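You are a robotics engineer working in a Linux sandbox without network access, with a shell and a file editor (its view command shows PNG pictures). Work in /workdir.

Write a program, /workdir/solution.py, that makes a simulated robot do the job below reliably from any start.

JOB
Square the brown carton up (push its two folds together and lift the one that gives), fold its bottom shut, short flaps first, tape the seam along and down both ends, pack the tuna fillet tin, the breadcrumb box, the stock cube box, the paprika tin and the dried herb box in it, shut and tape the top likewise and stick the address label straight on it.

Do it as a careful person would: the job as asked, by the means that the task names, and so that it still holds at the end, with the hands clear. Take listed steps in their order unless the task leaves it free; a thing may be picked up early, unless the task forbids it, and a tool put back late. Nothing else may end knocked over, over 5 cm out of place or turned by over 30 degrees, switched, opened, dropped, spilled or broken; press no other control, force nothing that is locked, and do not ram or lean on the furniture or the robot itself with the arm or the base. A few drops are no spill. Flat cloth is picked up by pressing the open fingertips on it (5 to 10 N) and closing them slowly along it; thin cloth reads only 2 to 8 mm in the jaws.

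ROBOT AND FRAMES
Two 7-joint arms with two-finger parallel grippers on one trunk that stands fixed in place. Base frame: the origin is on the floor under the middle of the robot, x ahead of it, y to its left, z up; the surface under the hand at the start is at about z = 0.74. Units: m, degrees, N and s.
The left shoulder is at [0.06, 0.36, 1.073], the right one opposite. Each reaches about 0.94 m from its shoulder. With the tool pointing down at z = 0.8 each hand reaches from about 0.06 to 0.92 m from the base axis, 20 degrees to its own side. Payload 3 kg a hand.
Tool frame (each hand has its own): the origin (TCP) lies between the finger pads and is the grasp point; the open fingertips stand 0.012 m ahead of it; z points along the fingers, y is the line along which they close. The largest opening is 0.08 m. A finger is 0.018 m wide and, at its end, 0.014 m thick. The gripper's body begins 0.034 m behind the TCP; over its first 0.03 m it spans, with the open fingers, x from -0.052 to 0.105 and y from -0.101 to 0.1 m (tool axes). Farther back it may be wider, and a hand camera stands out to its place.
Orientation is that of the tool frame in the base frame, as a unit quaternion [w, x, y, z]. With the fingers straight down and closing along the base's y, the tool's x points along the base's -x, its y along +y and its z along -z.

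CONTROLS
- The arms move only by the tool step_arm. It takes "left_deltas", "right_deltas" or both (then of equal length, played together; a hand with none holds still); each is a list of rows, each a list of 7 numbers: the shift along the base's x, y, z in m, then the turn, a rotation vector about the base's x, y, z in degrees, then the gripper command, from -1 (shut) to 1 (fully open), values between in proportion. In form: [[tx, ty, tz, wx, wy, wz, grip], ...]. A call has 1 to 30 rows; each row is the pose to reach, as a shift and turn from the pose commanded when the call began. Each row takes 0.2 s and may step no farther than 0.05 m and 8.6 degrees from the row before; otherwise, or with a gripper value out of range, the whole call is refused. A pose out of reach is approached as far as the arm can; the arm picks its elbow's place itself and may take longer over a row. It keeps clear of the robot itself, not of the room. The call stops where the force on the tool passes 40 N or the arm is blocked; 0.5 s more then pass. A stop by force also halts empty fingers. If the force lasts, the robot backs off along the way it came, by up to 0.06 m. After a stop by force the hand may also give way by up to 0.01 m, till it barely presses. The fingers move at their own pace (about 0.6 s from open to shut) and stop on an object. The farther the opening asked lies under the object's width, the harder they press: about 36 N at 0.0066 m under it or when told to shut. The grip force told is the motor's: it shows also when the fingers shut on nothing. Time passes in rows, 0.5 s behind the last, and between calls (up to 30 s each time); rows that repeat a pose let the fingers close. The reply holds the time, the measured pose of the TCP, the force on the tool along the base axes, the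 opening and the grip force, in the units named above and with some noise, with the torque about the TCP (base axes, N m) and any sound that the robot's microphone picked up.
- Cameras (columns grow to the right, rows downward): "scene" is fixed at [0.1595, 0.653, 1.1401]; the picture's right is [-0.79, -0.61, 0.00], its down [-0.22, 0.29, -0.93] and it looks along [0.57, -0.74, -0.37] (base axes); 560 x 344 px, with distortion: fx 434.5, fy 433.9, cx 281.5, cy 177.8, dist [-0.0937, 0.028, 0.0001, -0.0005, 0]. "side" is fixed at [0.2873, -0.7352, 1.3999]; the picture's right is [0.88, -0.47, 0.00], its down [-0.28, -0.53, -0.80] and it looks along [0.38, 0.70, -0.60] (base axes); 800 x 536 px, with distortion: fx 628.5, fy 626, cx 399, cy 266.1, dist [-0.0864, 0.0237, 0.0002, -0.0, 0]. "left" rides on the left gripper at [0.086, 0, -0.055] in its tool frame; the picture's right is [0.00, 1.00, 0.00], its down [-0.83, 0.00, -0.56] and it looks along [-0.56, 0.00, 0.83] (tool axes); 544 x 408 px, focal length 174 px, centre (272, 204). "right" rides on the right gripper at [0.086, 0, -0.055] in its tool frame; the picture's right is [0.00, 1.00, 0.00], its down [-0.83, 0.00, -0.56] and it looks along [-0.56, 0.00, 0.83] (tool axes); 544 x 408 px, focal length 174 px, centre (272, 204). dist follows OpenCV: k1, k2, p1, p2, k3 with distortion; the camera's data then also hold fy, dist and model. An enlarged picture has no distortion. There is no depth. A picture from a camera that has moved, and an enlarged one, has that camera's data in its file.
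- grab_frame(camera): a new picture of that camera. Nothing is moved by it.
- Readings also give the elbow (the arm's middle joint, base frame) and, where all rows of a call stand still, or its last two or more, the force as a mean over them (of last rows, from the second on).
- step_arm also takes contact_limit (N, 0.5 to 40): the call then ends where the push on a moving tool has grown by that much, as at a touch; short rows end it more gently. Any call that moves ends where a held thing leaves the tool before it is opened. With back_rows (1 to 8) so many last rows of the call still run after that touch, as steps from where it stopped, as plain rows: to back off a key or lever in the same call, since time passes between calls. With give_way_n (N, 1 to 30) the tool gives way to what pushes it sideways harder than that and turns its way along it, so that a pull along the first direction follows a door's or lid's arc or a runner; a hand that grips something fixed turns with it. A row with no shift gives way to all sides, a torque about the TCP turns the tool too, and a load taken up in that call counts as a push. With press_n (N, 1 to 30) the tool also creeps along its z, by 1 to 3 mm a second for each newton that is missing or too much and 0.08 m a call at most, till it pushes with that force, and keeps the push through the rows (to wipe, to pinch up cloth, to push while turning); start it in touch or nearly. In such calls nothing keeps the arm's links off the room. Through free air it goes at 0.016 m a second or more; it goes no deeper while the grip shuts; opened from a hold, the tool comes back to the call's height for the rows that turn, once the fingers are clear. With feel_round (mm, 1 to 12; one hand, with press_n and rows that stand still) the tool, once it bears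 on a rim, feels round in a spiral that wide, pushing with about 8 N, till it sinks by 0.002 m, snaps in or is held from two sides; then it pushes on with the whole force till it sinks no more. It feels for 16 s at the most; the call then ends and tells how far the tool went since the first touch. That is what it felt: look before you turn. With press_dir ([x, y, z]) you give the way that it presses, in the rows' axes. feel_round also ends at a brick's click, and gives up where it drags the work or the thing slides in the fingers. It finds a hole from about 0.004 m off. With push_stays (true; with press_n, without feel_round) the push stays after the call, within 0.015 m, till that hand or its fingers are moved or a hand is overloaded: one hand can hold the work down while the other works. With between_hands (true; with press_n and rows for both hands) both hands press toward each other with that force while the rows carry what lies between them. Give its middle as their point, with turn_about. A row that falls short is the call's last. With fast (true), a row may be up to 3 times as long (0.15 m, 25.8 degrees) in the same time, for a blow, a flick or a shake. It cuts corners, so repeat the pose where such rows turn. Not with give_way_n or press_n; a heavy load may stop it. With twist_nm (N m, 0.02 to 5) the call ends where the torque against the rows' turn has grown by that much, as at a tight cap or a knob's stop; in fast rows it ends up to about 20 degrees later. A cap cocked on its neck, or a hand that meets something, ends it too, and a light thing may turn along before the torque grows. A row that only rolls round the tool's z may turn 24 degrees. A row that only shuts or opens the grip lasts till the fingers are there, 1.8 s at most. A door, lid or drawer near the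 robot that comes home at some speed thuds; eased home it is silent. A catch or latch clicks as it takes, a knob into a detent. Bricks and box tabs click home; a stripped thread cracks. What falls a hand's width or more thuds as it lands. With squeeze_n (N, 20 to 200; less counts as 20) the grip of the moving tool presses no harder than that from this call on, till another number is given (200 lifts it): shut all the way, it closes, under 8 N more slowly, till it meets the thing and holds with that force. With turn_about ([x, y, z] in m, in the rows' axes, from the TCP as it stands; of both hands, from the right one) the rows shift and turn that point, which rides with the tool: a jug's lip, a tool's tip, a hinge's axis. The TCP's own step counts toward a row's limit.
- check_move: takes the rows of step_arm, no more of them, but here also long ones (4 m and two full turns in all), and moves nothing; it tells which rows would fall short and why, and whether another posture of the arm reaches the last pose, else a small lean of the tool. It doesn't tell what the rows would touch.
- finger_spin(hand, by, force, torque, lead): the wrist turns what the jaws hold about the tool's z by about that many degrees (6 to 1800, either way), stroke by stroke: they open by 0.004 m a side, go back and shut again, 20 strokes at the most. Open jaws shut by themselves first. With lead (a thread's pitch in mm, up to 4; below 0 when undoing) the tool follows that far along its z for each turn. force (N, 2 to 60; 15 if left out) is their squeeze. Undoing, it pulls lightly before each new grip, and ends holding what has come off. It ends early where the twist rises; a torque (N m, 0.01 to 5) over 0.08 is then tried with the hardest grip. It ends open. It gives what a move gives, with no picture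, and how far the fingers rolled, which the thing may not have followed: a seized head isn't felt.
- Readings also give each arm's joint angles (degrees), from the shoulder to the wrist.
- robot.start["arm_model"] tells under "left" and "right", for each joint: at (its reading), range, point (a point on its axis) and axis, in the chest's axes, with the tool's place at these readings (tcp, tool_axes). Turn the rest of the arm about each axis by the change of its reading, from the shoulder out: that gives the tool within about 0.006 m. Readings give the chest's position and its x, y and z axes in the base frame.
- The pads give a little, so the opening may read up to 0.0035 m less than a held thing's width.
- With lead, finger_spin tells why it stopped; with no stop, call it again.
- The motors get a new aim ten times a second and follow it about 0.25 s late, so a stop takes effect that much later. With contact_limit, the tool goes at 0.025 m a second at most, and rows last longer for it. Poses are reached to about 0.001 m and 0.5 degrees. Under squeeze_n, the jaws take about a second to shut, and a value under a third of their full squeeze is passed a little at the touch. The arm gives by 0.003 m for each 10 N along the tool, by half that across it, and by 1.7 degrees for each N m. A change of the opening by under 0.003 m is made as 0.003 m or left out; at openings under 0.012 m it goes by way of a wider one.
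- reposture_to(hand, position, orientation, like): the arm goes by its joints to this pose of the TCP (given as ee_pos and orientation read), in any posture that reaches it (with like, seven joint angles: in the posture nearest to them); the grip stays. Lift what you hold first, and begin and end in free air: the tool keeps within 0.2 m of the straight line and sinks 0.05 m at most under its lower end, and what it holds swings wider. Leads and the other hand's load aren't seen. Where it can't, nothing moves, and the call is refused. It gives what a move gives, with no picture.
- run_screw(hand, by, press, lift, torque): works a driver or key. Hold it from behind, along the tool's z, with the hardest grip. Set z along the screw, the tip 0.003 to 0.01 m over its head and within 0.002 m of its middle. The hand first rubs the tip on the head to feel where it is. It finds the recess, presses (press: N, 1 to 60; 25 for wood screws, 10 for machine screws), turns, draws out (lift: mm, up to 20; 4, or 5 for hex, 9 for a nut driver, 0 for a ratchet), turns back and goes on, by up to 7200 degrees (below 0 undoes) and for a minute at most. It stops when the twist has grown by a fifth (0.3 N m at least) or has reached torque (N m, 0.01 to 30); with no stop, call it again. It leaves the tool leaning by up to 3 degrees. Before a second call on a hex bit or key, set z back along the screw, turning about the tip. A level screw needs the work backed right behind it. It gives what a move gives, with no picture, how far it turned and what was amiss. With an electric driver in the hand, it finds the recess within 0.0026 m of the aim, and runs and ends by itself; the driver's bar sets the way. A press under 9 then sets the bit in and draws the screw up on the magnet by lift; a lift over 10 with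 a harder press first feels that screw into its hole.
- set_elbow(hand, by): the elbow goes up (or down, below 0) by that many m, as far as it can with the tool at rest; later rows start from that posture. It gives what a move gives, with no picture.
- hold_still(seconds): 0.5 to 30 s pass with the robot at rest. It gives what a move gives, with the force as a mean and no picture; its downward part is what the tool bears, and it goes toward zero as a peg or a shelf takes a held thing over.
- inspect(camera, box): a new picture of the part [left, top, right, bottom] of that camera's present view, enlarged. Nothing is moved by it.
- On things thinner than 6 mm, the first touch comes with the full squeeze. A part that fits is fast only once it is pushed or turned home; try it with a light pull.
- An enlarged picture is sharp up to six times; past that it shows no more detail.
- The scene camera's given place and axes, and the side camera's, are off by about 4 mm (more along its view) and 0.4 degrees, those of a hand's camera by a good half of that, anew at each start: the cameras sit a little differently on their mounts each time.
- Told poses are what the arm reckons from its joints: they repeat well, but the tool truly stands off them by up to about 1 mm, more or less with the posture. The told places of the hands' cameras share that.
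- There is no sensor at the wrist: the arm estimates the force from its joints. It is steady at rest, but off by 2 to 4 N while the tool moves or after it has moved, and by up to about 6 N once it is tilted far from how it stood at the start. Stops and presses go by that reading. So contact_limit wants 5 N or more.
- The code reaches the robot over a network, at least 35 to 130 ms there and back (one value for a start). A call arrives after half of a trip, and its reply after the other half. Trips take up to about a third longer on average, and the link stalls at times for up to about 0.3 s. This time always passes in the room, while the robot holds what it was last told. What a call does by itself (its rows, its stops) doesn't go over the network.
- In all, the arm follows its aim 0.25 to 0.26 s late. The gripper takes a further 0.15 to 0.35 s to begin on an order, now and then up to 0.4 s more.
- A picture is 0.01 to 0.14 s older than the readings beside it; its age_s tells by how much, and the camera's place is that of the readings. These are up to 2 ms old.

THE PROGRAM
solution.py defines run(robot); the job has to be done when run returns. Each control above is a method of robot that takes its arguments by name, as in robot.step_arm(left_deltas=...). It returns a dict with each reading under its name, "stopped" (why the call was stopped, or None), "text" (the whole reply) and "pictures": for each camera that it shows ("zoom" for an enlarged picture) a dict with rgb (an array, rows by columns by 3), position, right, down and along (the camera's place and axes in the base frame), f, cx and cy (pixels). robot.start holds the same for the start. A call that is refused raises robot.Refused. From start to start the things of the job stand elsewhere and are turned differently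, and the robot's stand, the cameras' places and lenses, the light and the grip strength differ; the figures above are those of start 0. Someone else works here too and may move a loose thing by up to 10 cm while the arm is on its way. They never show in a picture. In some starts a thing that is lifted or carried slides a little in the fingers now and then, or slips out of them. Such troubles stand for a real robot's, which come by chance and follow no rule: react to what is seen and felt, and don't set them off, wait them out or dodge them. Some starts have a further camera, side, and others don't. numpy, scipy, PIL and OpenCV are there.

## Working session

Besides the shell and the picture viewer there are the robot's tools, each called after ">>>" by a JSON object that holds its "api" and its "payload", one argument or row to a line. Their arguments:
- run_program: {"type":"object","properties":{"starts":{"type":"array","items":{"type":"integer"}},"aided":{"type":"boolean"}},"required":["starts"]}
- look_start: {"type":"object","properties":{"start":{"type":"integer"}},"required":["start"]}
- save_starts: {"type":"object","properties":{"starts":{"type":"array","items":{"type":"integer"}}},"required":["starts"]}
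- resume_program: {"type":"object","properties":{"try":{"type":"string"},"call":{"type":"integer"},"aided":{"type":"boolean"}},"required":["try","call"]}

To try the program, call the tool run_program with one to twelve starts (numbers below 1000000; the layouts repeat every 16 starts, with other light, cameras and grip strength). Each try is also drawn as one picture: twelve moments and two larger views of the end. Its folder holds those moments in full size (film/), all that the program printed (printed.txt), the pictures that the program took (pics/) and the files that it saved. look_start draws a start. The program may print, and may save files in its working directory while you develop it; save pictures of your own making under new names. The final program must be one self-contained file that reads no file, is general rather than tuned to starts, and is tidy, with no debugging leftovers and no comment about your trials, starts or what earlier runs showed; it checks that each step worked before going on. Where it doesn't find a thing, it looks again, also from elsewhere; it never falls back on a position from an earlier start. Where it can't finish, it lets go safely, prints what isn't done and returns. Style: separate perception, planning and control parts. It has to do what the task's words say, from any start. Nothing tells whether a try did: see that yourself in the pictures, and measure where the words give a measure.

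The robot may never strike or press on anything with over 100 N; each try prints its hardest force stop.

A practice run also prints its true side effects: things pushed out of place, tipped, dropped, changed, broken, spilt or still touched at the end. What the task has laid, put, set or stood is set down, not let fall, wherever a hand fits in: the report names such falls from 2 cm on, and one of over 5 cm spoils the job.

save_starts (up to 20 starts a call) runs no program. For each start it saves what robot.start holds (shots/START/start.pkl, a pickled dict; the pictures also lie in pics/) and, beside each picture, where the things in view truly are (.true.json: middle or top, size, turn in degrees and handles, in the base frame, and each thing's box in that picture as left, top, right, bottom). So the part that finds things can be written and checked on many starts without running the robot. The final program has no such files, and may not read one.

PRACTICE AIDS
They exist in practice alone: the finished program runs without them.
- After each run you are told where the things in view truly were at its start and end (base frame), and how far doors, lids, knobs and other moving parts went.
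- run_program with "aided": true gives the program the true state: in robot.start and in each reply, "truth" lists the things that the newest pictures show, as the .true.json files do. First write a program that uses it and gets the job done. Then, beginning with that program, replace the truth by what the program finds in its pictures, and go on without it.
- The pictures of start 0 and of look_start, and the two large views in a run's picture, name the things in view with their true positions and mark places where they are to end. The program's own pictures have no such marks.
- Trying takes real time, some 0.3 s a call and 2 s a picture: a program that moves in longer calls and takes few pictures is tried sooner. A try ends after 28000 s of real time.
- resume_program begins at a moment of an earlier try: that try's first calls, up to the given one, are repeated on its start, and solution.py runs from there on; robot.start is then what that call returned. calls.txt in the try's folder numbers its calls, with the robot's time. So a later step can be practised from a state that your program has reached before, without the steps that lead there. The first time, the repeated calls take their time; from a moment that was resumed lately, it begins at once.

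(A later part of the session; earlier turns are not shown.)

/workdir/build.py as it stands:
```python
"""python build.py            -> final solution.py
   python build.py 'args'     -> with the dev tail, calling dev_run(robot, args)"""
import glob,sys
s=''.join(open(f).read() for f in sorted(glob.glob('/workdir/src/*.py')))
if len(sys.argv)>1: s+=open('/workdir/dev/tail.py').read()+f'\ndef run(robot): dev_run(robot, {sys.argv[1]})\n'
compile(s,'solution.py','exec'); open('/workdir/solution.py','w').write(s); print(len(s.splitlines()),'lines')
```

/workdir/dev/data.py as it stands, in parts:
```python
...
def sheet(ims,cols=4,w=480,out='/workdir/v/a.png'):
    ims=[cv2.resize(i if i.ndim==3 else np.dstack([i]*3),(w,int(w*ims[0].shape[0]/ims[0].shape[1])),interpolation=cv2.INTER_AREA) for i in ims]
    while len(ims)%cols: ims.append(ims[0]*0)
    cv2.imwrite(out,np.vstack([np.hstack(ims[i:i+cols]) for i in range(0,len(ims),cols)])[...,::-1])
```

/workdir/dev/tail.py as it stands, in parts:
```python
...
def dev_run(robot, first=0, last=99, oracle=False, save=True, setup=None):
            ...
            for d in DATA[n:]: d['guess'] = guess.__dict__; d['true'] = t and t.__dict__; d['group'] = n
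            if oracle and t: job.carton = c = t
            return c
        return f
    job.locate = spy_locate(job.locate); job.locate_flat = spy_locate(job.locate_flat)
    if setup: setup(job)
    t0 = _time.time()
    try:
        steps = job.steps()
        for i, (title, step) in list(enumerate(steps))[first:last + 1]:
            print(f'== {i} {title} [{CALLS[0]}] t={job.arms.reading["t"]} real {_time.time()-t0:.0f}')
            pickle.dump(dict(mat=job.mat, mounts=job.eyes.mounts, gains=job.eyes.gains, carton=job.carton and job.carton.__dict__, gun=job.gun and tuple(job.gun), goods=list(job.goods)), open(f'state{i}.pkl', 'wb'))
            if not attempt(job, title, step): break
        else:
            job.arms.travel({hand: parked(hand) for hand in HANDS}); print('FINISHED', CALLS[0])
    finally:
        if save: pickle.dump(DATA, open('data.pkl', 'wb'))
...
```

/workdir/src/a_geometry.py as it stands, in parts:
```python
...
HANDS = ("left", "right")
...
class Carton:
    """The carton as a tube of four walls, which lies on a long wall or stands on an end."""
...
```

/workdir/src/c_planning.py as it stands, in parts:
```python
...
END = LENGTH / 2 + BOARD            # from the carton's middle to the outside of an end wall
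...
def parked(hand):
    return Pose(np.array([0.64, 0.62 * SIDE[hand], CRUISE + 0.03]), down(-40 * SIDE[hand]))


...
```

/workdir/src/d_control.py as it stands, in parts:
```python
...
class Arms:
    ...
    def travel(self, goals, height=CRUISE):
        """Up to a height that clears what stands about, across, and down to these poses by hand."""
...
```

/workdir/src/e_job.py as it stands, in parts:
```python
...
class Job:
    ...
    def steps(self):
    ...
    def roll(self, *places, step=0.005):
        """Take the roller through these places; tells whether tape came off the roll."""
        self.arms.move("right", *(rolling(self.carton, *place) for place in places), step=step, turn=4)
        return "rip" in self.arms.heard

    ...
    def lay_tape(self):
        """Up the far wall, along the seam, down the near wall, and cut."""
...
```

View /workdir/runs/068_start14/film.png

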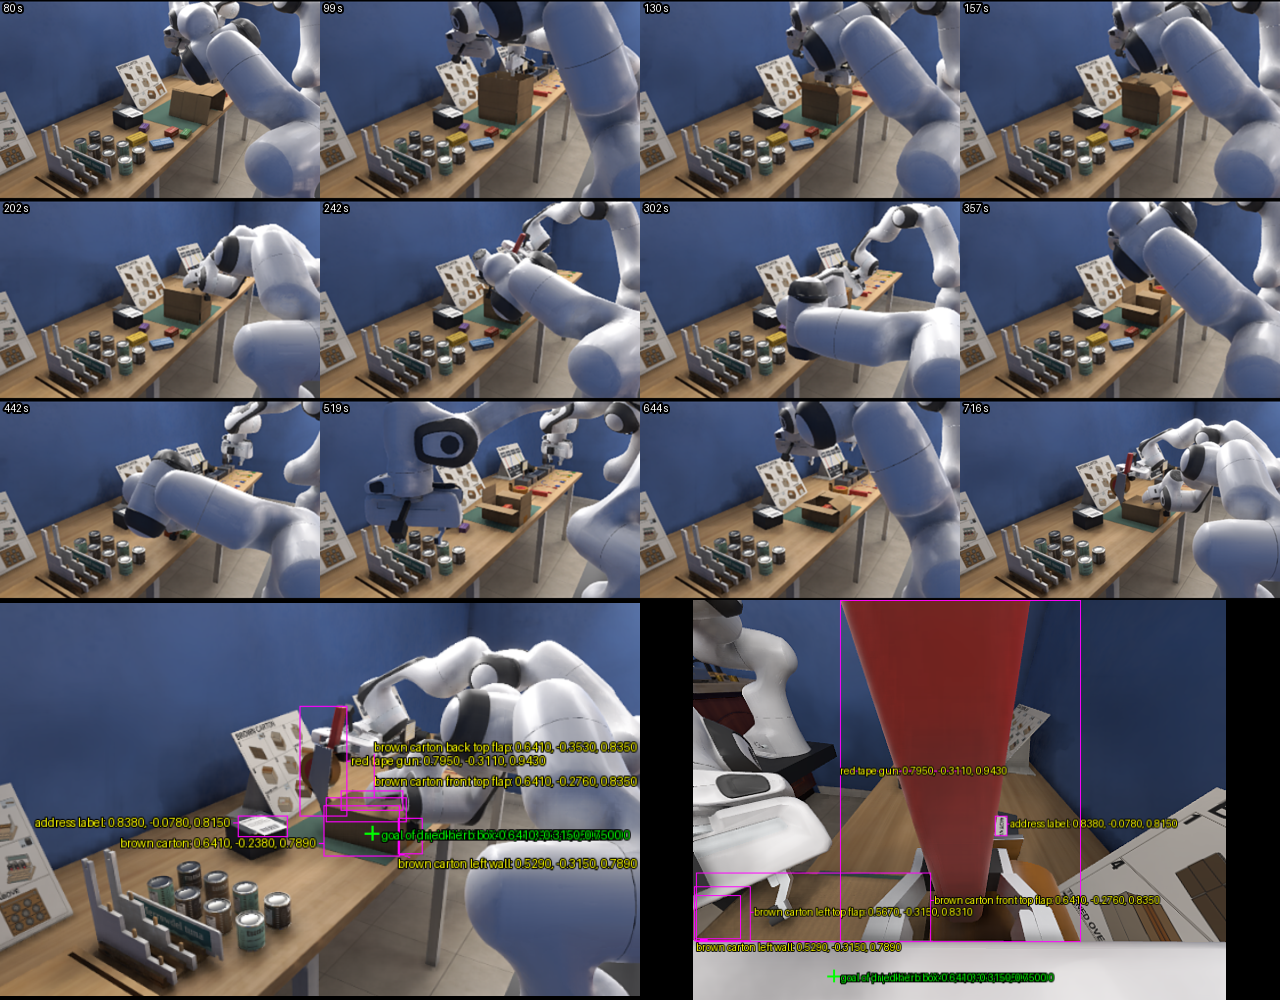

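```bash
cd /workdir; ls -d runs/04[5-9]* runs/05[0-4]*; sed -n 184,240p dev/steps.py | cut -c1-220; for r in 048 049 050; do echo == $r; grep -iE "far|wall|rip" runs/$r*/printed.txt | sed -E 's/ +/ /g' | cut -c1-110,230-330 | head -8; done
```

```text
runs/045_start0
runs/046_start0
runs/047_start0
runs/048_start0
runs/049_start0
runs/050_start0
runs/051_start0
runs/052_start0
runs/053_start0
runs/054_start0
    def at(x,y,yaw,z):
        R=rot(Z,yaw)@R0; return (top+a*x+s*y+Z*z-R@np.array([0.009,0,0.012]),R,0.06)
    b.mv('left',at(-0.04,0.027,0,0.002),at(-0.06,0.02,20,0.002),at(-0.07,0.0,45,0.002),v=0.01,w=4); log('slid')
    b.mv('left',at(-0.07,0,45,-0.006),v=0.004,hold=1); log('both')
    b.mv('right',(b.cmd['right'][0]-s*0.08+Z*0.08,)); log('free')
def stroke(b,c,a,log=lambda t:None):
    s=np.cross(Z,a); far=c+a*(0.1118+0.012); g=lambda p,phi=-95:gunpose(p,phi,a)
    b.mv('right',g(far-s*0.15+Z*0.05),g(far+a*0.008+Z*0.025),g(far+a*0.01-Z*0.04),hold=1)
    d=-0.006
    b.mv('right',g(far+a*d-Z*0.04),v=0.003,hold=2); log('far')
    b.mv('right',g(far+a*d-Z*0.005),v=0.005); log('up')
    e=c+a*0.1118
    b.mv('right',*[g(e+0.006*(a*np.cos(t)+Z*np.sin(t))) for t in np.radians([0,45,90])],g(e-a*0.02+Z*0.008),v=0.003); log('edge')
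    b.mv('right',g(e-a*0.11+Z*0.008),v=0.008,hold=1); log('top2')
    R=frame(-Z-s,x=s); P=c+s*0.055+a*0.02-R@np.array([0.009,0,0.012])
    p=b.pos('left')
    b.mv('left',(p+Z*0.02,),(p+Z*0.05+s*0.12,),(P+Z*0.03+s*0.06,R,0.06),(P+Z*0.01,))
    b.mv('left',(P-Z*0.003,),v=0.004,hold=1); log('left on')
    n=c-a*0.1118; F=-140
    b.mv('right',g(n+a*0.02+Z*0.006,F),v=0.008,w=4); log('near')
    b.mv('right',g(n-a*0.004+Z*0.006,F),g(n-a*0.014+Z*0.0,F),g(n-a*0.014-Z*0.018,F),v=0.003); log('edge')
    b.mv('right',g(n-a*0.009-Z*0.02,F),v=0.003); log('in')
    b.mv('right',g(n-a*0.009-Z*0.05,F),v=0.005); log('down')
    b.mv('right',g(n-a*0.009-Z*0.05,-128),w=3,hold=2); log('cut')
    b.mv('right',g(n-a*0.05-Z*0.05,-128),v=0.01); log('away')
    b.mv('right',g(n-a*0.05+Z*0.07-s*0.2,-128))
    b.mv('left',(b.pos('left')+Z*0.05+s*0.05,),(b.pos('left')+Z*0.15+s*0.2,))
def putgun(b):
    g=np.array([0.70,-0.551,0.766])
    b.mv('right',(g+Z*0.25,down(0)),(g+Z*0.02,))
    b.mv('right',(g,),v=0.004,hold=1)
    b.mv('right',(None,None,0.05),hold=3); b.mv('right',(g+Z*0.25,))

def handle_angle(b):
    p=b.pic('right'); im=p['rgb'].astype(float); red=(im[...,0]>1.8*im[...,1])&(im[...,0]>1.8*im[...,2])&(im[...,1]<1.35*im[...,2])&(im[...,0]>40)
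    R=b.R('right'); P=b.pos('right'); pts=[]
    for v in range(20,230,10):
        u=np.nonzero(red[v])[0]
        if len(u)<20: continue
        d=ray(p,np.array([(np.percentile(u,2)+np.percentile(u,98))/2]),np.array([v]))[0]@R; c=(np.array(p['position'])-P)@R
        pts.append(c+d*(-0.016-c[2])/d[2])
    pts=np.array(pts); k=np.polyfit(pts[:,0],pts[:,1],1)
    return np.degrees(np.arctan(k[0])),k[1]
def roller(b):
    d,y=handle_angle(b); R=b.R('right')
    return b.pos('right')+R@(rot(Z,d)@np.array([-0.1805,-0.036,-0.002])),d
== 048
 SHORT 28 ['right hand out of reach, approached as far as the arm can: row 8 (row 8: the arm is stretched; sho
33 far['heard: rip'] FL [-1.4 -0.2 8.8] FR [ 5.1 1.2 -5.8] C [0.664, -0.114, 0.789] -1.0 90 BaBo=90 BaT=90.3 B
35 up['heard: rip'] FL [-1.3 -0.4 8.8] FR [ 3.3 2.2 -8.2] C [0.664, -0.114, 0.789] -1.0 90 BaBo=90 BaT=90.3 Ba
37 edge['heard: rip'] FL [-1.2 -0.1 8.5] FR [ 8.6 2.1 -2. ] C [0.664, -0.114, 0.789] -1.0 90 BaBo=90 BaT=90.3 
39 top2['heard: rip'] FL [-0.4 -1.2 8. ] FR [1.8 2.7 9.2] C [0.664, -0.114, 0.789] -1.0 90 BaBo=90 BaT=90.3 Ba
44 near['heard: rip, rip, rip, rip'] FL [-2.3 0.4 4.1] FR [ 1.4 1.8 -0.9] C [0.664, -0.114, 0.789] -1.0 90 BaB
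46 edge['heard: rip, rip'] FL [-1.6 -0.5 3.5] FR [0.2 2.8 6.7] C [0.664, -0.114, 0.789] -1.0 90 BaBo=90 BaT=90
50 down['heard: rip'] FL [-1.8 0.5 4.1] FR [-2.1 0.8 11.4] C [0.664, -0.114, 0.789] -1.0 90 BaBo=90 BaT=90.3 F
== 049
near [0.2 1.5 0.6] [-0.13 -0.39 -0.2 ] 0.0245 ['heard: rip, rip, rip'] None
== 050
lift [0.5 2.6] -0.07 0.022 roller [102. -2. 13.] pry 3.7 ['rip'] 
mid [2.8 2.7] -0.65 0.0234 roller [95. -2. 23.] pry -13.0 ['rip'] 
near [ 2.8 -1.4] -0.46 0.0234 roller [40. -2. 10.] pry -5.4 ['rip, rip'] 
(20, 6) [2.4 0. ] -0.37 0.0234 roller [30. -2. 10.] pry -5.4 ['rip'] 
(4, 6) [1.2 1.1] -0.44 0.0234 roller [14. -2. 9.] pry -5.1 ['rip'] 
(-17, -30) [-1.4 11.8] -1.98 0.0274 roller [20. -2. 9.] pry -15.8 ['rip'] 
```

```bash
cd /workdir; python - <<'E'
p='build.py'; s=open(p).read()
s=s.replace("compile(s,","if len(sys.argv)>2: s+='\\ndef experiment(job):\\n    arms=job.arms\\n'+''.join('    '+l for l in open(sys.argv[2]))\ncompile(s,")
open(p,'w').write(s)
p='dev/tail.py'; s=open(p).read()
s=s.replace("        steps = job.steps()\n","        if 'experiment' in globals(): experiment(job)\n        steps = job.steps()\n")
s=s.replace("            job.arms.travel({hand: parked(hand) for hand in HANDS}); print('FINISHED', CALLS[0])","            if first < 99: job.arms.travel({hand: parked(hand) for hand in HANDS}); print('FINISHED', CALLS[0])")
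open(p,'w').write(s)
E
cat > dev/e1.py <<'E'
job.carton=Carton(0.641,-0.3145,0,90.3,flaps=(90,)*4)
al=END+0.005
for h in (-0.04,-0.043,-0.046,-0.04,-0.037,-0.034,-0.031,-0.028,-0.024,-0.02,-0.015,-0.01):
    print(h); job.roll((al,h,5))
E
python build.py 'first=99,setup=resumed("/workdir/runs/068_start14/state13.pkl")' dev/e1.py; sed -n 336,340p runs/068_start14/calls.txt; tail -1 runs/068_start14/calls.txt
```

```text
1688 lines
336 710.3 s step_arm
337 711.1 s step_arm
338 711.9 s step_arm
339 712.6 s step_arm
340 713.4 s step_arm
343 715.8 s step_arm
```

>>> {"api": "resume_program", "payload": {
  "try": "068_start14",
  "call": 337,
  "aided": true
}}

```text
start 14: the program ran to its end; ended at 719 s after 12 calls; force stops 0; side effects: rk carton back top is still touched; rk carton front top is still touched; rk gun is still touched; picture: runs/069_start14/film.png
truly, at the start (base frame, m): brown carton middle [0.692, -0.336, 0.744], turned -90.0 degrees; tuna fillet tin middle [0.591, 0.018, 0.753], turned -126.0 degrees; brown carton inside top [0.652, -0.336, 0.82], turned -90.0 degrees; breadcrumb box middle [0.708, 0.046, 0.756], turned -103.0 degrees; stock cube box middle [0.546, -0.128, 0.752], turned -86.0 degrees; paprika tin middle [0.61, -0.102, 0.755], turned 83.0 degrees; dried herb box middle [0.75, -0.07, 0.753], turned -74.0 degrees; address label middle [0.838, -0.078, 0.815], turned -103.0 degrees; brown carton back bottom flap middle [0.609, -0.486, 0.753], turned to 0.0 degrees (shut 90.0, open 0.0); brown carton right bottom flap middle [0.613, -0.521, 0.746], turned to -0.0 degrees (shut 90.0, open 0.0); brown carton front bottom flap middle [0.608, -0.336, 0.744], turned to 0.0 degrees (shut 90.0, open 0.0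); brown carton left bottom flap middle [0.612, -0.301, 0.75], turned to 0.0 degrees (shut 90.0, open 0.0); brown carton back wall middle [0.692, -0.486, 0.753], turned to 178.0 degrees (shut 90.0, open 0.0); brown carton right wall middle [0.693, -0.521, 0.746], turned to 2.0 degrees (shut 90.0, open 0.0); brown carton left wall middle [0.692, -0.301, 0.75], turned to 2.0 degrees (shut 90.0, open 0.0); stepped side middle [0.735, 0.41, 0.835], turned 0.0 degrees
truly, at the end (base frame, m): brown carton middle [0.639, -0.238, 0.789], turned 1.0 degrees; tuna fillet tin middle [0.691, -0.316, 0.763], turned -180.0 degrees; breadcrumb box middle [0.585, -0.316, 0.765], turned 0.0 degrees; stock cube box middle [0.641, -0.368, 0.757], turned 0.0 degrees; paprika tin middle [0.645, -0.323, 0.794], turned 90.0 degrees; dried herb box middle [0.64, -0.265, 0.758], turned 0.0 degrees; address label middle [0.838, -0.078, 0.815], turned -103.0 degrees; brown carton left top flap middle [0.566, -0.316, 0.831], turned to 89.7 degrees (shut 90.0, open 0.0); red tape gun middle [0.801, -0.31, 0.972], turned 58.0 degrees; brown carton left wall middle [0.528, -0.316, 0.789], turned to 90.3 degrees (shut 90.0, open 0.0); brown carton front top flap middle [0.64, -0.276, 0.835], turned to 90.1 degrees (shut 90.0, open 0.0); brown carton back top flap middle [0.64, -0.354, 0.835], turned to 90.1 degrees (shut 90.0, open 0.0); brown carton left bottom flap middle [0.566, -0.316, 0.747], turned to 89.7 degrees (shut 90.0, open 0.0); brown carton back wall middle [0.64, -0.392, 0.789], turned to 89.7 degrees (shut 90.0, open 0.0); brown carton front bottom flap middle [0.64, -0.276, 0.744], turned to 90.0 degrees (shut 90.0, open 0.0); brown carton right top flap middle [0.713, -0.314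, 0.831], turned to 89.7 degrees (shut 90.0, open 0.0)
truly, parts that move: brown carton back bottom flap turns from 90 (shut) to 0 (open) degrees: 0 at the start, 0 to 0 on the way, 0 at the end; brown carton right bottom flap turns from 90 (shut) to 0 (open) degrees: -0 at the start, -0 to 89.8 on the way, 89.7 at the end; brown carton front bottom flap turns from 90 (shut) to 0 (open) degrees: 0 at the start, 0 to 90.1 on the way, 90 at the end; brown carton left bottom flap turns from 90 (shut) to 0 (open) degrees: 0 at the start, 0 to 89.8 on the way, 89.7 at the end; brown carton back wall turns from 90 (shut) to 0 (open) degrees: 178 at the start, 89.7 to 178 on the way, 89.7 at the end; brown carton right wall turns from 90 (shut) to 0 (open) degrees: 2 at the start, 2 to 90.3 on the way, 90.3 at the end; brown carton left wall turns from 90 (shut) to 0 (open) degrees: 2 at the start, 2 to 90.3 on the way, 90.3 at the end; brown carton front top flap turns from 90 (shut) to 0 (open) degrees: -85.5 at the start, -85.5 to 90.3 on the way, 90.1 at the end
-0.04
  [1] roll R p[ 0.78  -0.313  0.98 ] F[ 5 -2 -7] o22 q-10,55,-6,70,86,104,48 
-0.043
  [2] roll R p[ 0.78  -0.313  0.977] F[ 5 -2 -7] o22 q-10,56,-6,70,86,104,48 
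-0.046
  [3] roll R p[ 0.78  -0.313  0.974] F[ 6 -2 -7] o22 q-10,56,-6,70,86,103,48 
-0.04
  [4] roll R p[ 0.78  -0.313  0.98 ] F[ 5 -2 -7] o22 q-10,55,-5,70,86,103,48 
-0.037
  [5] roll R p[ 0.78  -0.313  0.983] F[ 4 -2 -7] o22 q-10,55,-5,70,86,103,48 
-0.034
  [6] roll R p[ 0.78  -0.313  0.986] F[ 5 -2 -8] o22 q-10,54,-5,70,86,103,48 
-0.031
  [7] roll R p[ 0.78  -0.313  0.989] F[ 5 -2 -7] o22 q-10,54,-5,70,86,103,49 
-0.028
  [8] roll R p[ 0.78  -0.313  0.992] F[ 6 -2 -8] o22 q-10,54,-5,71,86,103,49 
-0.024
  [9] roll R p[ 0.78  -0.313  0.997] F[ 6 -2 -6] o22 q-11,54,-5,71,86,103,49 
-0.02
  [10] roll R p[ 0.78  -0.312  1.001] F[ 5 -2 -8] o22 q-11,53,-5,71,86,103,50 
-0.015
  [11] roll R p[ 0.78  -0.313  1.005] F[ 5 -2 -8] o22 q-11,53,-5,71,86,104,50 
-0.01
  [12] roll R p[ 0.78  -0.313  1.009] F[ 4 -2 -6] o22 q-11,52,-5,71,86,104,50
```

```bash
cd /workdir; cat > dev/e1.py <<'E'
base=Carton(0.641,-0.3145,0,90.3,flaps=(90,)*4)
al=END+0.004
for dy in (-0.005,-0.009):
    job.carton=replace(base,y=base.y+dy); print('dy',dy)
    job.roll((al+0.012,-0.04,5)); job.roll((al,-0.04,5))
job.carton=replace(base,y=base.y-0.003)
job.roll((al+0.012,-0.04,5),(al+0.012,0.016,10),(END-0.012,0.018,25))
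for h in (0.012,0.009,0.006): job.roll((END-0.012,h,25))
for a in (0.024,0.036,0.048): job.roll((END-a,0.006,25))
E
python build.py 'first=99,setup=resumed("/workdir/runs/068_start14/state13.pkl")' dev/e1.py
```

```text
1693 lines
```

>>> {"api": "resume_program", "payload": {
  "try": "068_start14",
  "call": 337,
  "aided": false
}}

```text
start 14: the program ran to its end; ended at 727 s after 12 calls; force stops 0; side effects: rk carton back top is still touched; rk carton front top is still touched; rk gun is still touched; picture: runs/070_start14/film.png
truly, at the start (base frame, m): brown carton middle [0.692, -0.336, 0.744], turned -90.0 degrees; tuna fillet tin middle [0.591, 0.018, 0.753], turned -126.0 degrees; brown carton inside top [0.652, -0.336, 0.82], turned -90.0 degrees; breadcrumb box middle [0.708, 0.046, 0.756], turned -103.0 degrees; stock cube box middle [0.546, -0.128, 0.752], turned -86.0 degrees; paprika tin middle [0.61, -0.102, 0.755], turned 83.0 degrees; dried herb box middle [0.75, -0.07, 0.753], turned -74.0 degrees; address label middle [0.838, -0.078, 0.815], turned -103.0 degrees; brown carton back bottom flap middle [0.609, -0.486, 0.753], turned to 0.0 degrees (shut 90.0, open 0.0); brown carton right bottom flap middle [0.613, -0.521, 0.746], turned to -0.0 degrees (shut 90.0, open 0.0); brown carton front bottom flap middle [0.608, -0.336, 0.744], turned to 0.0 degrees (shut 90.0, open 0.0); brown carton left bottom flap middle [0.612, -0.301, 0.75], turned to 0.0 degrees (shut 90.0, open 0.0); brown carton back wall middle [0.692, -0.486, 0.753], turned to 178.0 degrees (shut 90.0, open 0.0); brown carton right wall middle [0.693, -0.521, 0.746], turned to 2.0 degrees (shut 90.0, open 0.0); brown carton left wall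 middle [0.692, -0.301, 0.75], turned to 2.0 degrees (shut 90.0, open 0.0); stepped side middle [0.735, 0.41, 0.835], turned 0.0 degrees
truly, at the end (base frame, m): brown carton middle [0.64, -0.238, 0.789], turned 1.0 degrees; address label middle [0.838, -0.078, 0.815], turned -103.0 degrees; brown carton left top flap middle [0.566, -0.316, 0.831], turned to 90.0 degrees (shut 90.0, open 0.0); red tape gun middle [0.695, -0.312, 0.998], turned 21.0 degrees; brown carton left wall middle [0.528, -0.316, 0.789], turned to 90.3 degrees (shut 90.0, open 0.0); brown carton front top flap middle [0.64, -0.276, 0.835], turned to 90.3 degrees (shut 90.0, open 0.0); brown carton back top flap middle [0.64, -0.354, 0.835], turned to 90.3 degrees (shut 90.0, open 0.0); brown carton back wall middle [0.64, -0.392, 0.789], turned to 89.7 degrees (shut 90.0, open 0.0); brown carton front bottom flap middle [0.64, -0.276, 0.744], turned to 90.0 degrees (shut 90.0, open 0.0); label feeder middle [0.863, -0.084, 0.777], turned -103.0 degrees; carton leaflet middle [1.027, -0.423, 0.873], turned -81.0 degrees
truly, parts that move: brown carton back bottom flap turns from 90 (shut) to 0 (open) degrees: 0 at the start, 0 to 0 on the way, 0 at the end; brown carton right bottom flap turns from 90 (shut) to 0 (open) degrees: -0 at the start, -0 to -0 on the way, -0 at the end; brown carton front bottom flap turns from 90 (shut) to 0 (open) degrees: 0 at the start, 0 to 90 on the way, 90 at the end; brown carton left bottom flap turns from 90 (shut) to 0 (open) degrees: 0 at the start, 0 to 0 on the way, 0 at the end; brown carton back wall turns from 90 (shut) to 0 (open) degrees: 178 at the start, 89.7 to 178 on the way, 89.7 at the end; brown carton right wall turns from 90 (shut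) to 0 (open) degrees: 2 at the start, 2 to 90.3 on the way, 90.3 at the end; brown carton left wall turns from 90 (shut) to 0 (open) degrees: 2 at the start, 2 to 90.3 on the way, 90.3 at the end; brown carton left top flap turns from 90 (shut) to 0 (open) degrees: 89.7 at the start, 89.7 to 90 on the way, 90 at the end
dy -0.005
  [1] roll R p[ 0.79  -0.318  0.98 ] F[ 2 -2 -7] o22 q-11,58,-5,65,86,104,51 
  [2] roll R p[ 0.779 -0.318  0.98 ] F[ 5 -1 -8] o22 q-11,55,-5,70,86,104,48 
dy -0.009
  [3] roll R p[ 0.79  -0.322  0.979] F[ 2 -2 -7] o22 q-12,58,-5,65,86,104,51 
  [4] roll R p[ 0.779 -0.322  0.98 ] F[ 5 -2 -9] o22 q-11,56,-5,70,85,104,48 
  [5] roll R p[ 0.703 -0.316  1.034] F[ 1 -2 -8] o22 q-10,37,-7,94,83,105,24 
  [6] roll R p[ 0.698 -0.316  1.034] F[ 2 -2 -7] o22 q-10,36,-7,95,82,105,23 
  [7] roll R p[ 0.698 -0.316  1.028] F[ 1 -2 -8] o22 q-10,36,-7,95,82,105,22 
  [8] roll R p[ 0.698 -0.316  1.026] F[ 1 -2 -2] o22 q-10,37,-7,95,82,105,22 
  [9] roll R p[ 0.698 -0.316  1.026] F[ 1 -2  4] o22 q-10,37,-7,95,82,105,21 
  [10] roll R p[ 0.687 -0.315  1.025] F[ 3 -2  2] o22 q-10,35,-7,98,82,105,20 
  [11] roll R p[ 0.675 -0.316  1.025] F[ 3 -1  2] o22 q-10,34,-7,100,81,105,18 
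  [12] roll R p[ 0.663 -0.315  1.025] F[ 2 -1  2] o22 q-11,32,-7,103,81,105,17
```

```bash
cd /workdir/dev; cat data.py; python - <<'E'
import pickle
from data import sheet
A=pickle.load(open('/workdir/runs/067_start14/data.pkl','rb')); B=pickle.load(open('/workdir/runs/068_start14/data.pkl','rb'))
ims=[d['picture']['rgb'] for d in A if d['who'][-1]=='take_gun']+[d['picture']['rgb'] for d in B if d['who'][-1]=='take_gun']+[d['picture']['rgb'] for d in A if d['call'] in(116,117,133,134)]
print(len(ims)); sheet(ims)
E
```

```text
import pickle,glob,cv2,numpy as np
def survey(s):
    f=glob.glob(f'/workdir/runs/05[89]_start{s}/data.pkl')[0]
    return {t:(p,T,r) for t,p,T,r in pickle.load(open(f,'rb'))}
def sheet(ims,cols=4,w=480,out='/workdir/v/a.png'):
    ims=[cv2.resize(i if i.ndim==3 else np.dstack([i]*3),(w,int(w*ims[0].shape[0]/ims[0].shape[1])),interpolation=cv2.INTER_AREA) for i in ims]
    while len(ims)%cols: ims.append(ims[0]*0)
    cv2.imwrite(out,np.vstack([np.hstack(ims[i:i+cols]) for i in range(0,len(ims),cols)])[...,::-1])
6
```

View /workdir/v/a.png

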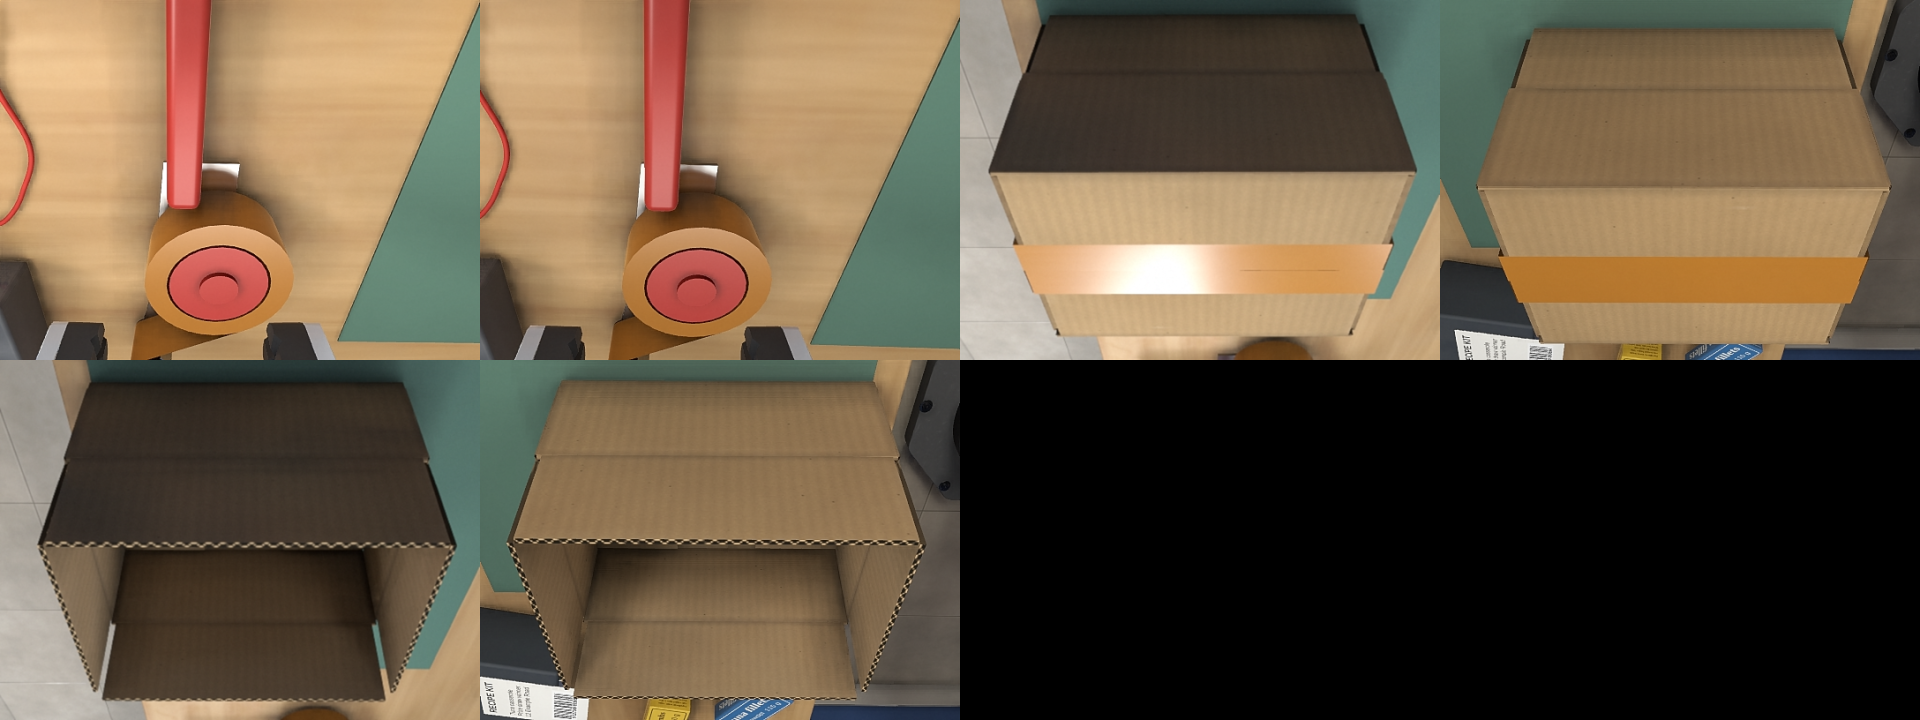

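```bash
cd /workdir; python - <<'E'
import cv2
a=cv2.imread('runs/070_start14/film.png'); print(a.shape)
cv2.imwrite('v/a.png',cv2.resize(a[600:,:],None,fx=1.2,fy=1.2))
E
grep -c . runs/048_start0/calls.txt; grep -n "stroke\|getgun\|close" runs/048_start0/solution.py | tail -8; tail -30 runs/048_start0/solution.py | cut -c1-200
```

```text
(1000, 1280, 3)
283
8:    close_slide(b,m,a,0.835,-87,log)
10:    getgun(b)
11:    stroke(b,np.array([m[0],m[1],0.8368+0.0015]),a,log)
import sys; sys.path.insert(0,'/workdir/dev')
from steps import *
def run(robot):
    b=Bot(robot); b.verbose=False
    def log(t):
        hd=[l for l in b.last['text'].split('\n') if 'hear' in l.lower()]; hinges(b,'side',(0.66,-0.2,0.85),0.25,str(t)+str(hd))
    m=np.array([0.664,-0.19,0.789]); a=rot(Z,-1)@X; s=np.cross(Z,a)
    close_slide(b,m,a,0.835,-87,log)
    m,a,s=upright(b)
    getgun(b)
    stroke(b,np.array([m[0],m[1],0.8368+0.0015]),a,log)
    putgun(b); log('end')
    b.at('scene',np.array([0.66,-0.19,0.83]),0.18)
```

View /workdir/v/a.png

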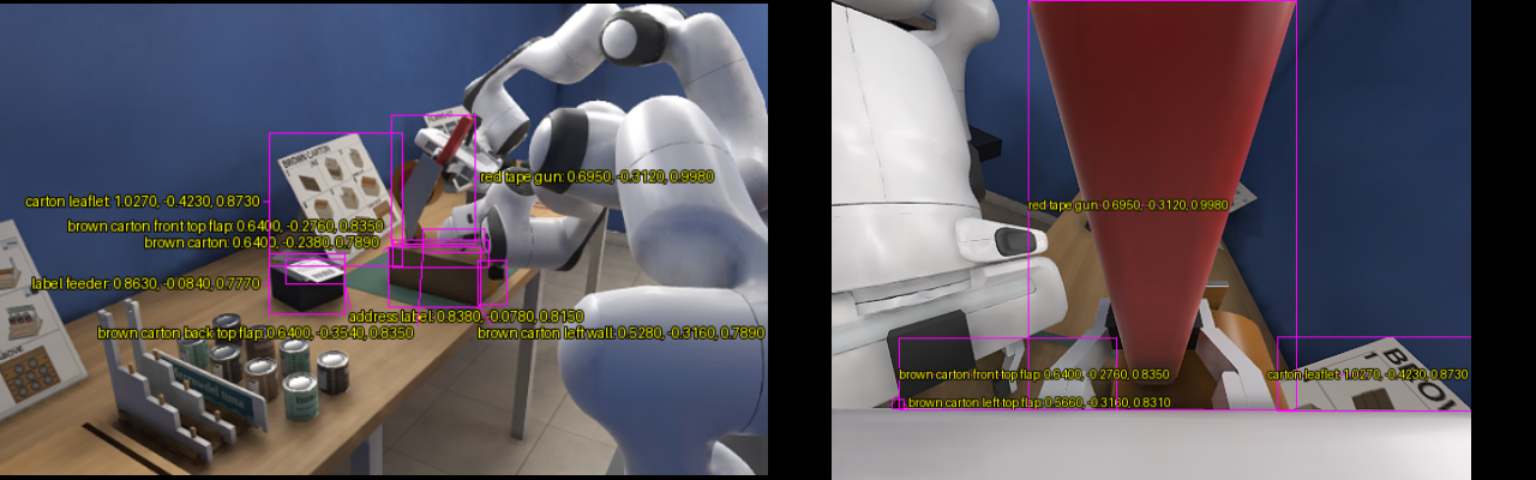

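```bash
cd /workdir; cat runs/*/printed.txt | grep -oE "heard: [a-zA-Z ,]+" | sed 's/heard: //' | tr ',' '\n' | sed 's/^ //; s/ *$//' | sort | uniq -c; for r in 041 054; do echo == $r; grep -iE "rip|snap" runs/$r*/printed.txt | sed -E 's/ +/ /g' | cut -c1-120 | tail -8; done; tail -25 runs/041_start0/solution.py | cut -c1-160; head -5 runs/067_start14/calls.txt; sed -n 136,146p runs/067_start14/calls.txt;  sed -n 136,146p runs/068_start14/calls.txt
```

```text
     63 rip
      5 snap
== 041
far FL [-0.6 -3. 10.4] FR [ 4.7 3.1 -4.9] [ 0.15 -0.77 -0.25] [ 0.7992 -0.1913 1.0525] [0.821, -0.195, 1.016] [0.664, -0
top2 FL [ 0.1 -3.2 9.9] FR [1.7 2.8 2.6] [ 0.12 -0.04 -0.13] [ 0.6728 -0.1923 1.1047] [0.694, -0.196, 1.068] [0.664, -0.
near FL [-3.5 -2. 14.1] FR [ 1.8 3.3 -0.3] [ 0.08 -0.43 -0.09] [ 0.4569 -0.1966 1.058 ] [0.496, -0.2, 1.049] [0.664, -0.
edge FL [-3.1 -2.1 14. ] FR [-1.1 1.5 -3.1] [-0.07 0.19 -0.21] [ 0.4219 -0.1977 1.0332] [0.462, -0.201, 1.021] [0.664, -
in FL [-1.9 -2.9 13.6] FR [-5.3 2.1 -2.2] [-0.17 0.72 -0.37] [ 0.4256 -0.1969 1.0309] [0.465, -0.201, 1.018] [0.665, -0.
down FL [-2.2 -2.3 14.2] FR [-5.9 2.1 -2.1] [-0.14 0.6 -0.36] [ 0.4257 -0.1969 1.0009] [0.465, -0.201, 0.988] [0.665, -0
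-130 FL [-0.5 -3.2 13.5] FR [-5.7 2. -6.5] [ 0.14 0.71 -0.42] [ 0.4518 -0.1967 1.0182] [0.488, -0.2, 0.999] [0.665, -0.1
== 054
(50, 6) [-0.8 1.7] -0.31 0.022 [-2.6 1.5 14.2] ['rip'] 
(25, 6) [1.6 1.3] -0.55 0.022 [-1.8 0.4 13.6] ['rip'] 
(5, 6) [ 1.1 -0.2] -0.46 0.022 [-2.6 0.9 13.9] ['rip'] 
-13 [-4.2 -6.7] 0.63 0.022 [-1.6 0.1 13.6] ['rip'] 
(-12, -30) [-4.4 -2.6] 0.66 0.022 [-1.7 1. 14. ] ['rip'] 
(-12, -45) [-6.5 -2.3] 0.71 0.022 [-1.3 0.5 13.3] ['rip'] 
-128 [-7.5 -4.1] 1.03 0.022 [-1.1 -0.1 13.4] ['snap'] 
        print(t,'FL',b.F('left'),'FR',b.F('right'),b.T('right'),b.pos('right'),G.get('centre'),T.get('brown carton',{}).get('centre'),b.last['stopped'],[l for l
    far=c+a*(0.1118+0.012)
    g=lambda p,phi=-95:gunpose(p,phi,a)
    b.mv('right',g(far-s*0.1+Z*0.025),g(far+a*0.008+Z*0.025),g(far+a*0.01-Z*0.04),hold=1)
    d=-0.006
    b.mv('right',g(far+a*d-Z*0.04),v=0.003,hold=2); log('far')
    b.mv('right',g(far+a*d-Z*0.005),v=0.005)
    e=c+a*0.1118
    b.mv('right',*[g(e+0.006*(a*np.cos(t)+Z*np.sin(t))) for t in np.radians([0,45,90])],g(e-a*0.02+Z*0.008),v=0.003)
    b.mv('right',g(e-a*0.12+Z*0.008),v=0.008,hold=1); log('top2')
    R=frame(-Z-s,x=s); P=c+s*0.055+a*0.02-R@np.array([0.009,0,0.012])
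    p=b.pos('left')
    b.mv('left',(p+Z*0.02-a*0.02,),(p+Z*0.05+s*0.15-a*0.03,),(P+Z*0.03+s*0.06,R,0.06),(P+Z*0.01,))
    b.mv('left',(P-Z*0.003,),v=0.004,hold=1); log('left on')
    n=c-a*0.1118; N=(0.55,-0.19,0.88); F=-140
    b.mv('right',g(n+a*0.02+Z*0.006,F),v=0.008,w=4); log('near',N)
    b.mv('right',g(n-a*0.004+Z*0.006,F),g(n-a*0.014+Z*0.0,F),g(n-a*0.014-Z*0.018,F),v=0.003); log('edge',N)
    b.mv('right',g(n-a*0.009-Z*0.02,F),v=0.003); log('in',N)
    b.mv('right',g(n-a*0.009-Z*0.035,F),v=0.005); log('down',N)
    b.mv('right',g(n-a*0.009-Z*0.05,F),v=0.005); log('down',N)
    for phi in(-130,-120,-110,-100):
        b.mv('right',g(n-a*(0.009+max(0,phi+130)*0.0004)-Z*0.05,phi),w=3,hold=2); log(phi,N)
    b.mv('right',g(n-a*0.02-Z*0.07,phi),v=0.005); log('away',N)
    b.mv('right',g(n-a*0.06-Z*0.07,phi),v=0.005); log('away',N)
    b.mv('right',g(n-a*0.06+Z*0.07-s*0.15,phi)); log('away',N)
1 3.2 s step_arm
2 3.3 s grab_frame
3 3.4 s grab_frame
4 7.6 s step_arm
5 7.7 s inspect
136 263.1 s step_arm
137 263.8 s step_arm
138 264.6 s step_arm
139 265.4 s step_arm
140 267.8 s step_arm
141 269.0 s step_arm
142 270.2 s step_arm
143 271.4 s step_arm
144 273.0 s step_arm
145 274.8 s step_arm
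146 281.4 s step_arm
136 263.1 s step_arm
137 263.8 s step_arm
138 264.6 s step_arm
139 265.4 s step_arm
140 267.8 s step_arm
141 269.0 s step_arm
142 270.2 s step_arm
143 271.4 s step_arm
144 273.0 s step_arm
145 274.8 s step_arm
146 281.4 s step_arm
```

```bash
cd /workdir; sed -E 's/ +/ /g' runs/048_start0/printed.txt | cut -c1-100 | head -14; sed -n 240,256p runs/048_start0/calls.txt | tr '\n' ';'; tail -12 runs/042_start0/solution.py | cut -c1-200; grep -i heard runs/042_start0/printed.txt | cut -c1-200 | head
```

```text
3 held[] FL [-0.4 0.1 0. ] FR [0.4 1.3 4.4] C [0.664, -0.113, 0.789] -1.0 90 BaBo=90 BaT=-87.1 BaW=9
6 30[] FL [-1.6 1. 0.1] FR [0.4 1.7 3.7] C [0.663, -0.113, 0.789] -1.0 90 BaBo=90 BaT=-87.1 BaW=92.5
8 90[] FL [-2.2 2.4 5. ] FR [0.6 1.7 1.6] C [0.664, -0.114, 0.789] -1.0 90 BaBo=90 BaT=-87.1 BaW=92.
12 30[] FL [-0.4 1.3 3.2] FR [ 1.3 -2. -0.2] C [0.664, -0.114, 0.789] -1.0 90 BaBo=90 BaT=30 BaW=92.
14 90[] FL [-0.2 1.1 3.1] FR [ 0.1 -1. 4. ] C [0.664, -0.114, 0.789] -1.0 90 BaBo=90 BaT=86.4 BaW=92
17 slid[] FL [-1. -2.6 0.9] FR [0.8 0.3 6.3] C [0.664, -0.114, 0.789] -1.0 90 BaT=90.3 BaW=92.5 FT=8
19 both[] FL [-1.1 0. 7.3] FR [ 0.3 -0.6 6.4] C [0.664, -0.114, 0.789] -1.0 90 BaT=90.3 BaW=92.5 FT=
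21 free[] FL [-1.2 0.8 8.5] FR [ 0.2 2.5 -2.7] C [0.664, -0.114, 0.789] -1.0 90 BaBo=90 BaT=90.1 BaW
 upright [ 0.666 -0.191 0.789] -1.0 92.5 {'left top flap': 89.8, 'front top flap': 90.1, 'back top f
 SHORT 28 ['right hand out of reach, approached as far as the arm can: row 8 (row 8: the arm is stre
33 far['heard: rip'] FL [-1.4 -0.2 8.8] FR [ 5.1 1.2 -5.8] C [0.664, -0.114, 0.789] -1.0 90 BaBo=90 
35 up['heard: rip'] FL [-1.3 -0.4 8.8] FR [ 3.3 2.2 -8.2] C [0.664, -0.114, 0.789] -1.0 90 BaBo=90 B
37 edge['heard: rip'] FL [-1.2 -0.1 8.5] FR [ 8.6 2.1 -2. ] C [0.664, -0.114, 0.789] -1.0 90 BaBo=90
39 top2['heard: rip'] FL [-0.4 -1.2 8. ] FR [1.8 2.7 9.2] C [0.664, -0.114, 0.789] -1.0 90 BaBo=90 B
240 440.9 s inspect;241 442.0 s step_arm;242 442.1 s inspect;243 442.2 s inspect;244 442.3 s inspect;245 447.2 s step_arm;246 448.8 s step_arm;247 450.9 s step_arm;248 452.9 s step_arm;249 455.3 s step_arm;250 462.0 s step_arm;251 468.6 s step_arm;252 475.2 s step_arm;253 476.6 s step_arm;254 476.6 s inspect;255 478.6 s step_arm;256 478.7 s inspect;    b.mv('right',(None,None,0.05),hold=3); b.mv('right',(g+Z*0.25,)); log('gun back')
    T=hinges(b,'side',tag='pre'); print(T.get('brown carton'))
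    m=c-Z*0.0455
    log=lambda t: hinges(b,'side',(0.66,-0.2,0.85),0.4,t)
    P=m-a*0.03+Z*0.003; Q=np.array([0.67,-0.19,0.742+0.1118+0.03])
    quarter(b,P,Q,a,-50,0.742+0.2,log,a2=X)
    m=Q-Z*0.03-X*0.003
    P=m-X*0.024+Z*0.04; Q=np.array([0.66+0.04,-0.19,0.742+0.049+0.024])
    quarter(b,P,Q,X,-80,0.742+0.19,log)
    T=hinges(b,'side',tag='end'); 
    for t in T.values():
        if 'carton' in t['name']: print(t)
```

```bash
cd /workdir; cat > dev/e1.py <<'E'
job.carton=Carton(0.6655,-0.1905,-1,90,flaps=(90,)*4)
job.lay_tape()
E
python build.py 'first=99,setup=resumed("/workdir/runs/068_start14/state13.pkl")' dev/e1.py
```

```text
1686 lines
```

>>> {"api": "resume_program", "payload": {
  "try": "048_start0",
  "call": 249,
  "aided": true
}}

```text
start 0: the program crashed; ended at 470 s after 12 calls; force stops 3, the hardest at 54 N; side effects: rk carton front top is still touched; picture: runs/071_start0/film.png
truly, at the start (base frame, m): brown carton middle [0.739, -0.123, 0.744], turned -105.0 degrees; tuna fillet tin middle [0.571, 0.208, 0.753], turned 135.0 degrees; brown carton inside top [0.701, -0.113, 0.82], turned -105.0 degrees; breadcrumb box middle [0.733, 0.211, 0.756], turned 93.0 degrees; stock cube box middle [0.557, 0.097, 0.752], turned -92.0 degrees; paprika tin middle [0.637, 0.083, 0.755], turned -93.0 degrees; dried herb box middle [0.75, 0.07, 0.753], turned -89.0 degrees; address label middle [0.843, 0.168, 0.815], turned -107.0 degrees; brown carton back bottom flap middle [0.621, -0.247, 0.753], turned to 0.0 degrees (shut 90.0, open 0.0); brown carton right bottom flap middle [0.616, -0.282, 0.746], turned to -0.0 degrees (shut 90.0, open 0.0); brown carton front bottom flap middle [0.658, -0.102, 0.744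], turned to 0.0 degrees (shut 90.0, open 0.0); slim hot pepper tuna can middle [0.605, 0.363, 0.768], turned -65.0 degrees; brown carton left bottom flap middle [0.671, -0.069, 0.75], turned to 0.0 degrees (shut 90.0, open 0.0); brown carton back wall middle [0.702, -0.268, 0.753], turned to 178.0 degrees (shut 90.0, open 0.0); brown carton right wall middle [0.693, -0.302, 0.746], turned to 2.0 degrees (shut 90.0, open 0.0); slim sweet corn tuna can middle [0.605, 0.445, 0.768], turned -125.0 degrees
truly, at the end (base frame, m): brown carton middle [0.655, -0.245, 0.79], turned 21.0 degrees; tuna fillet tin middle [0.736, -0.296, 0.763], turned -159.0 degrees; brown carton inside top [0.683, -0.316, 0.75], turned 21.0 degrees; breadcrumb box middle [0.639, -0.332, 0.767], turned 23.0 degrees; stock cube box middle [0.747, -0.292, 0.788], turned -68.0 degrees; paprika tin middle [0.685, -0.315, 0.793], turned -67.0 degrees; dried herb box middle [0.75, 0.07, 0.753], turned -89.0 degrees; address label middle [0.843, 0.168, 0.815], turned -107.0 degrees; brown carton front top flap middle [0.643, -0.214, 0.854], turned to -60.6 degrees (shut 90.0, open 0.0); brown carton right top flap middle [0.791, -0.274, 0.869], turned to -1.3 degrees (shut 90.0, open 0.0); brown carton front bottom flap middle [0.669, -0.28, 0.744], turned to 89.9 degrees (shut 90.0, open 0.0); brown carton left top flap middle [0.582, -0.356, 0.869], turned to 0.5 degrees (shut 90.0, open 0.0); brown carton left wall middle [0.582, -0.356, 0.79], turned to 87.5 degrees (shut 90.0, open 0.0); brown carton left bottom flap middle [0.617, -0.341, 0.748], turned to 89.7 degrees (shut 90.0, open 0.0); brown carton right wall middle [0.79, -0.274, 0.79], turned to 87.5 degrees (shut 90.0, open 0.0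); brown carton right bottom flap middle [0.755, -0.29, 0.748], turned to 89.7 degrees (shut 90.0, open 0.0)
truly, parts that move: brown carton back bottom flap turns from 90 (shut) to 0 (open) degrees: 0 at the start, -89.4 to 90.3 on the way, 89.9 at the end; brown carton right bottom flap turns from 90 (shut) to 0 (open) degrees: -0 at the start, -0 to 117.7 on the way, 89.7 at the end; brown carton front bottom flap turns from 90 (shut) to 0 (open) degrees: 0 at the start, -87.7 to 90.3 on the way, 89.9 at the end; brown carton left bottom flap turns from 90 (shut) to 0 (open) degrees: 0 at the start, 0 to 117.4 on the way, 89.7 at the end; brown carton back wall turns from 90 (shut) to 0 (open) degrees: 178 at the start, 45 to 178 on the way, 92.5 at the end; brown carton right wall turns from 90 (shut) to 0 (open) degrees: 2 at the start, 2 to 135 on the way, 87.5 at the end; brown carton back top flap turns from 90 (shut) to 0 (open) degrees: 0 at the start, -164.2 to 4.1 on the way, -85.8 at the end; brown carton left wall turns from 90 (shut) to 0 (open) degrees: 2 at the start, 2 to 87.5 on the way, 87.5 at the end
  [1] lay_tape R p[ 0.822 -0.191  0.98 ] F[ 0  1 -2] o0 q-11,61,14,62,78,86,53 
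  [2] lay_tape R p[ 0.821 -0.191  0.98 ] F[ 0  1 -2] o0 q-11,61,14,62,78,86,53 
  [3] roll R p[ 0.814 -0.192  0.98 ] F[ 0  2 -2] o0 q-11,59,14,66,79,86,52 
  [4] roll R p[ 0.811 -0.191  0.98 ] F[ 0  2 -2] o0 q-11,58,14,66,79,86,52 
  [5] roll R p[ 0.809 -0.191  0.98 ] F[-1  2 -2] o0 q-11,58,14,67,79,86,51 
  [6] roll R p[ 0.807 -0.191  0.979] F[ 0  2 -1] o0 q-12,57,14,68,79,86,51 
  [7] roll R p[ 0.805 -0.191  0.979] F[ 0  3 -1] o0 q-12,57,14,69,79,86,50 
  [8] roll R p[ 0.802 -0.191  0.979] F[ 0  3 -2] o0 q-12,56,14,70,79,86,50 
  [9] roll R p[ 0.801 -0.191  0.979] F[ 0  3 -2] o0 q-12,56,14,70,79,86,50 
  [10] roll R p[ 0.799 -0.192  0.98 ] F[ 1  2 -1] o0 q-12,56,14,71,79,86,50 
  [11] roll R p[ 0.797 -0.191  0.98 ] F[ 1  2 -2] o0 q-12,55,14,72,79,86,49 
  [12] roll R p[ 0.795 -0.191  0.979] F[ 0  1 -2] o0 q-12,55,14,73,79,86,49 
Traceback (most recent call last):
  File "solution.py", line 1681, in run
    def run(robot): dev_run(robot, first=99,setup=resumed("/workdir/runs/068_start14/state13.pkl"))
                    ~~~~~~~^^^^^^^^^^^^^^^^^^^^^^^^^^^^^^^^^^^^^^^^^^^^^^^^^^^^^^^^^^^^^^^^^^^^^^^^
  File "solution.py", line 1652, in dev_run
    if 'experiment' in globals(): experiment(job)
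                                  ~~~~~~~~~~^^^^^
  File "solution.py", line 1686, in experiment
    job.lay_tape()
    ~~~~~~~~~~~~^^
  File "solution.py", line 1413, in lay_tape
    along, _, _ = self.start_strip((END + 0.014, -0.04, 5), (-1, 0, 0), 0.02)
                  ~~~~~~~~~~~~~~~~^^^^^^^^^^^^^^^^^^^^^^^^^^^^^^^^^^^^^^^^^^^
  File "solution.py", line 1394, in start_strip
    raise Stalled("the tape does not take")
<run_path>.Stalled: the tape does not take
```

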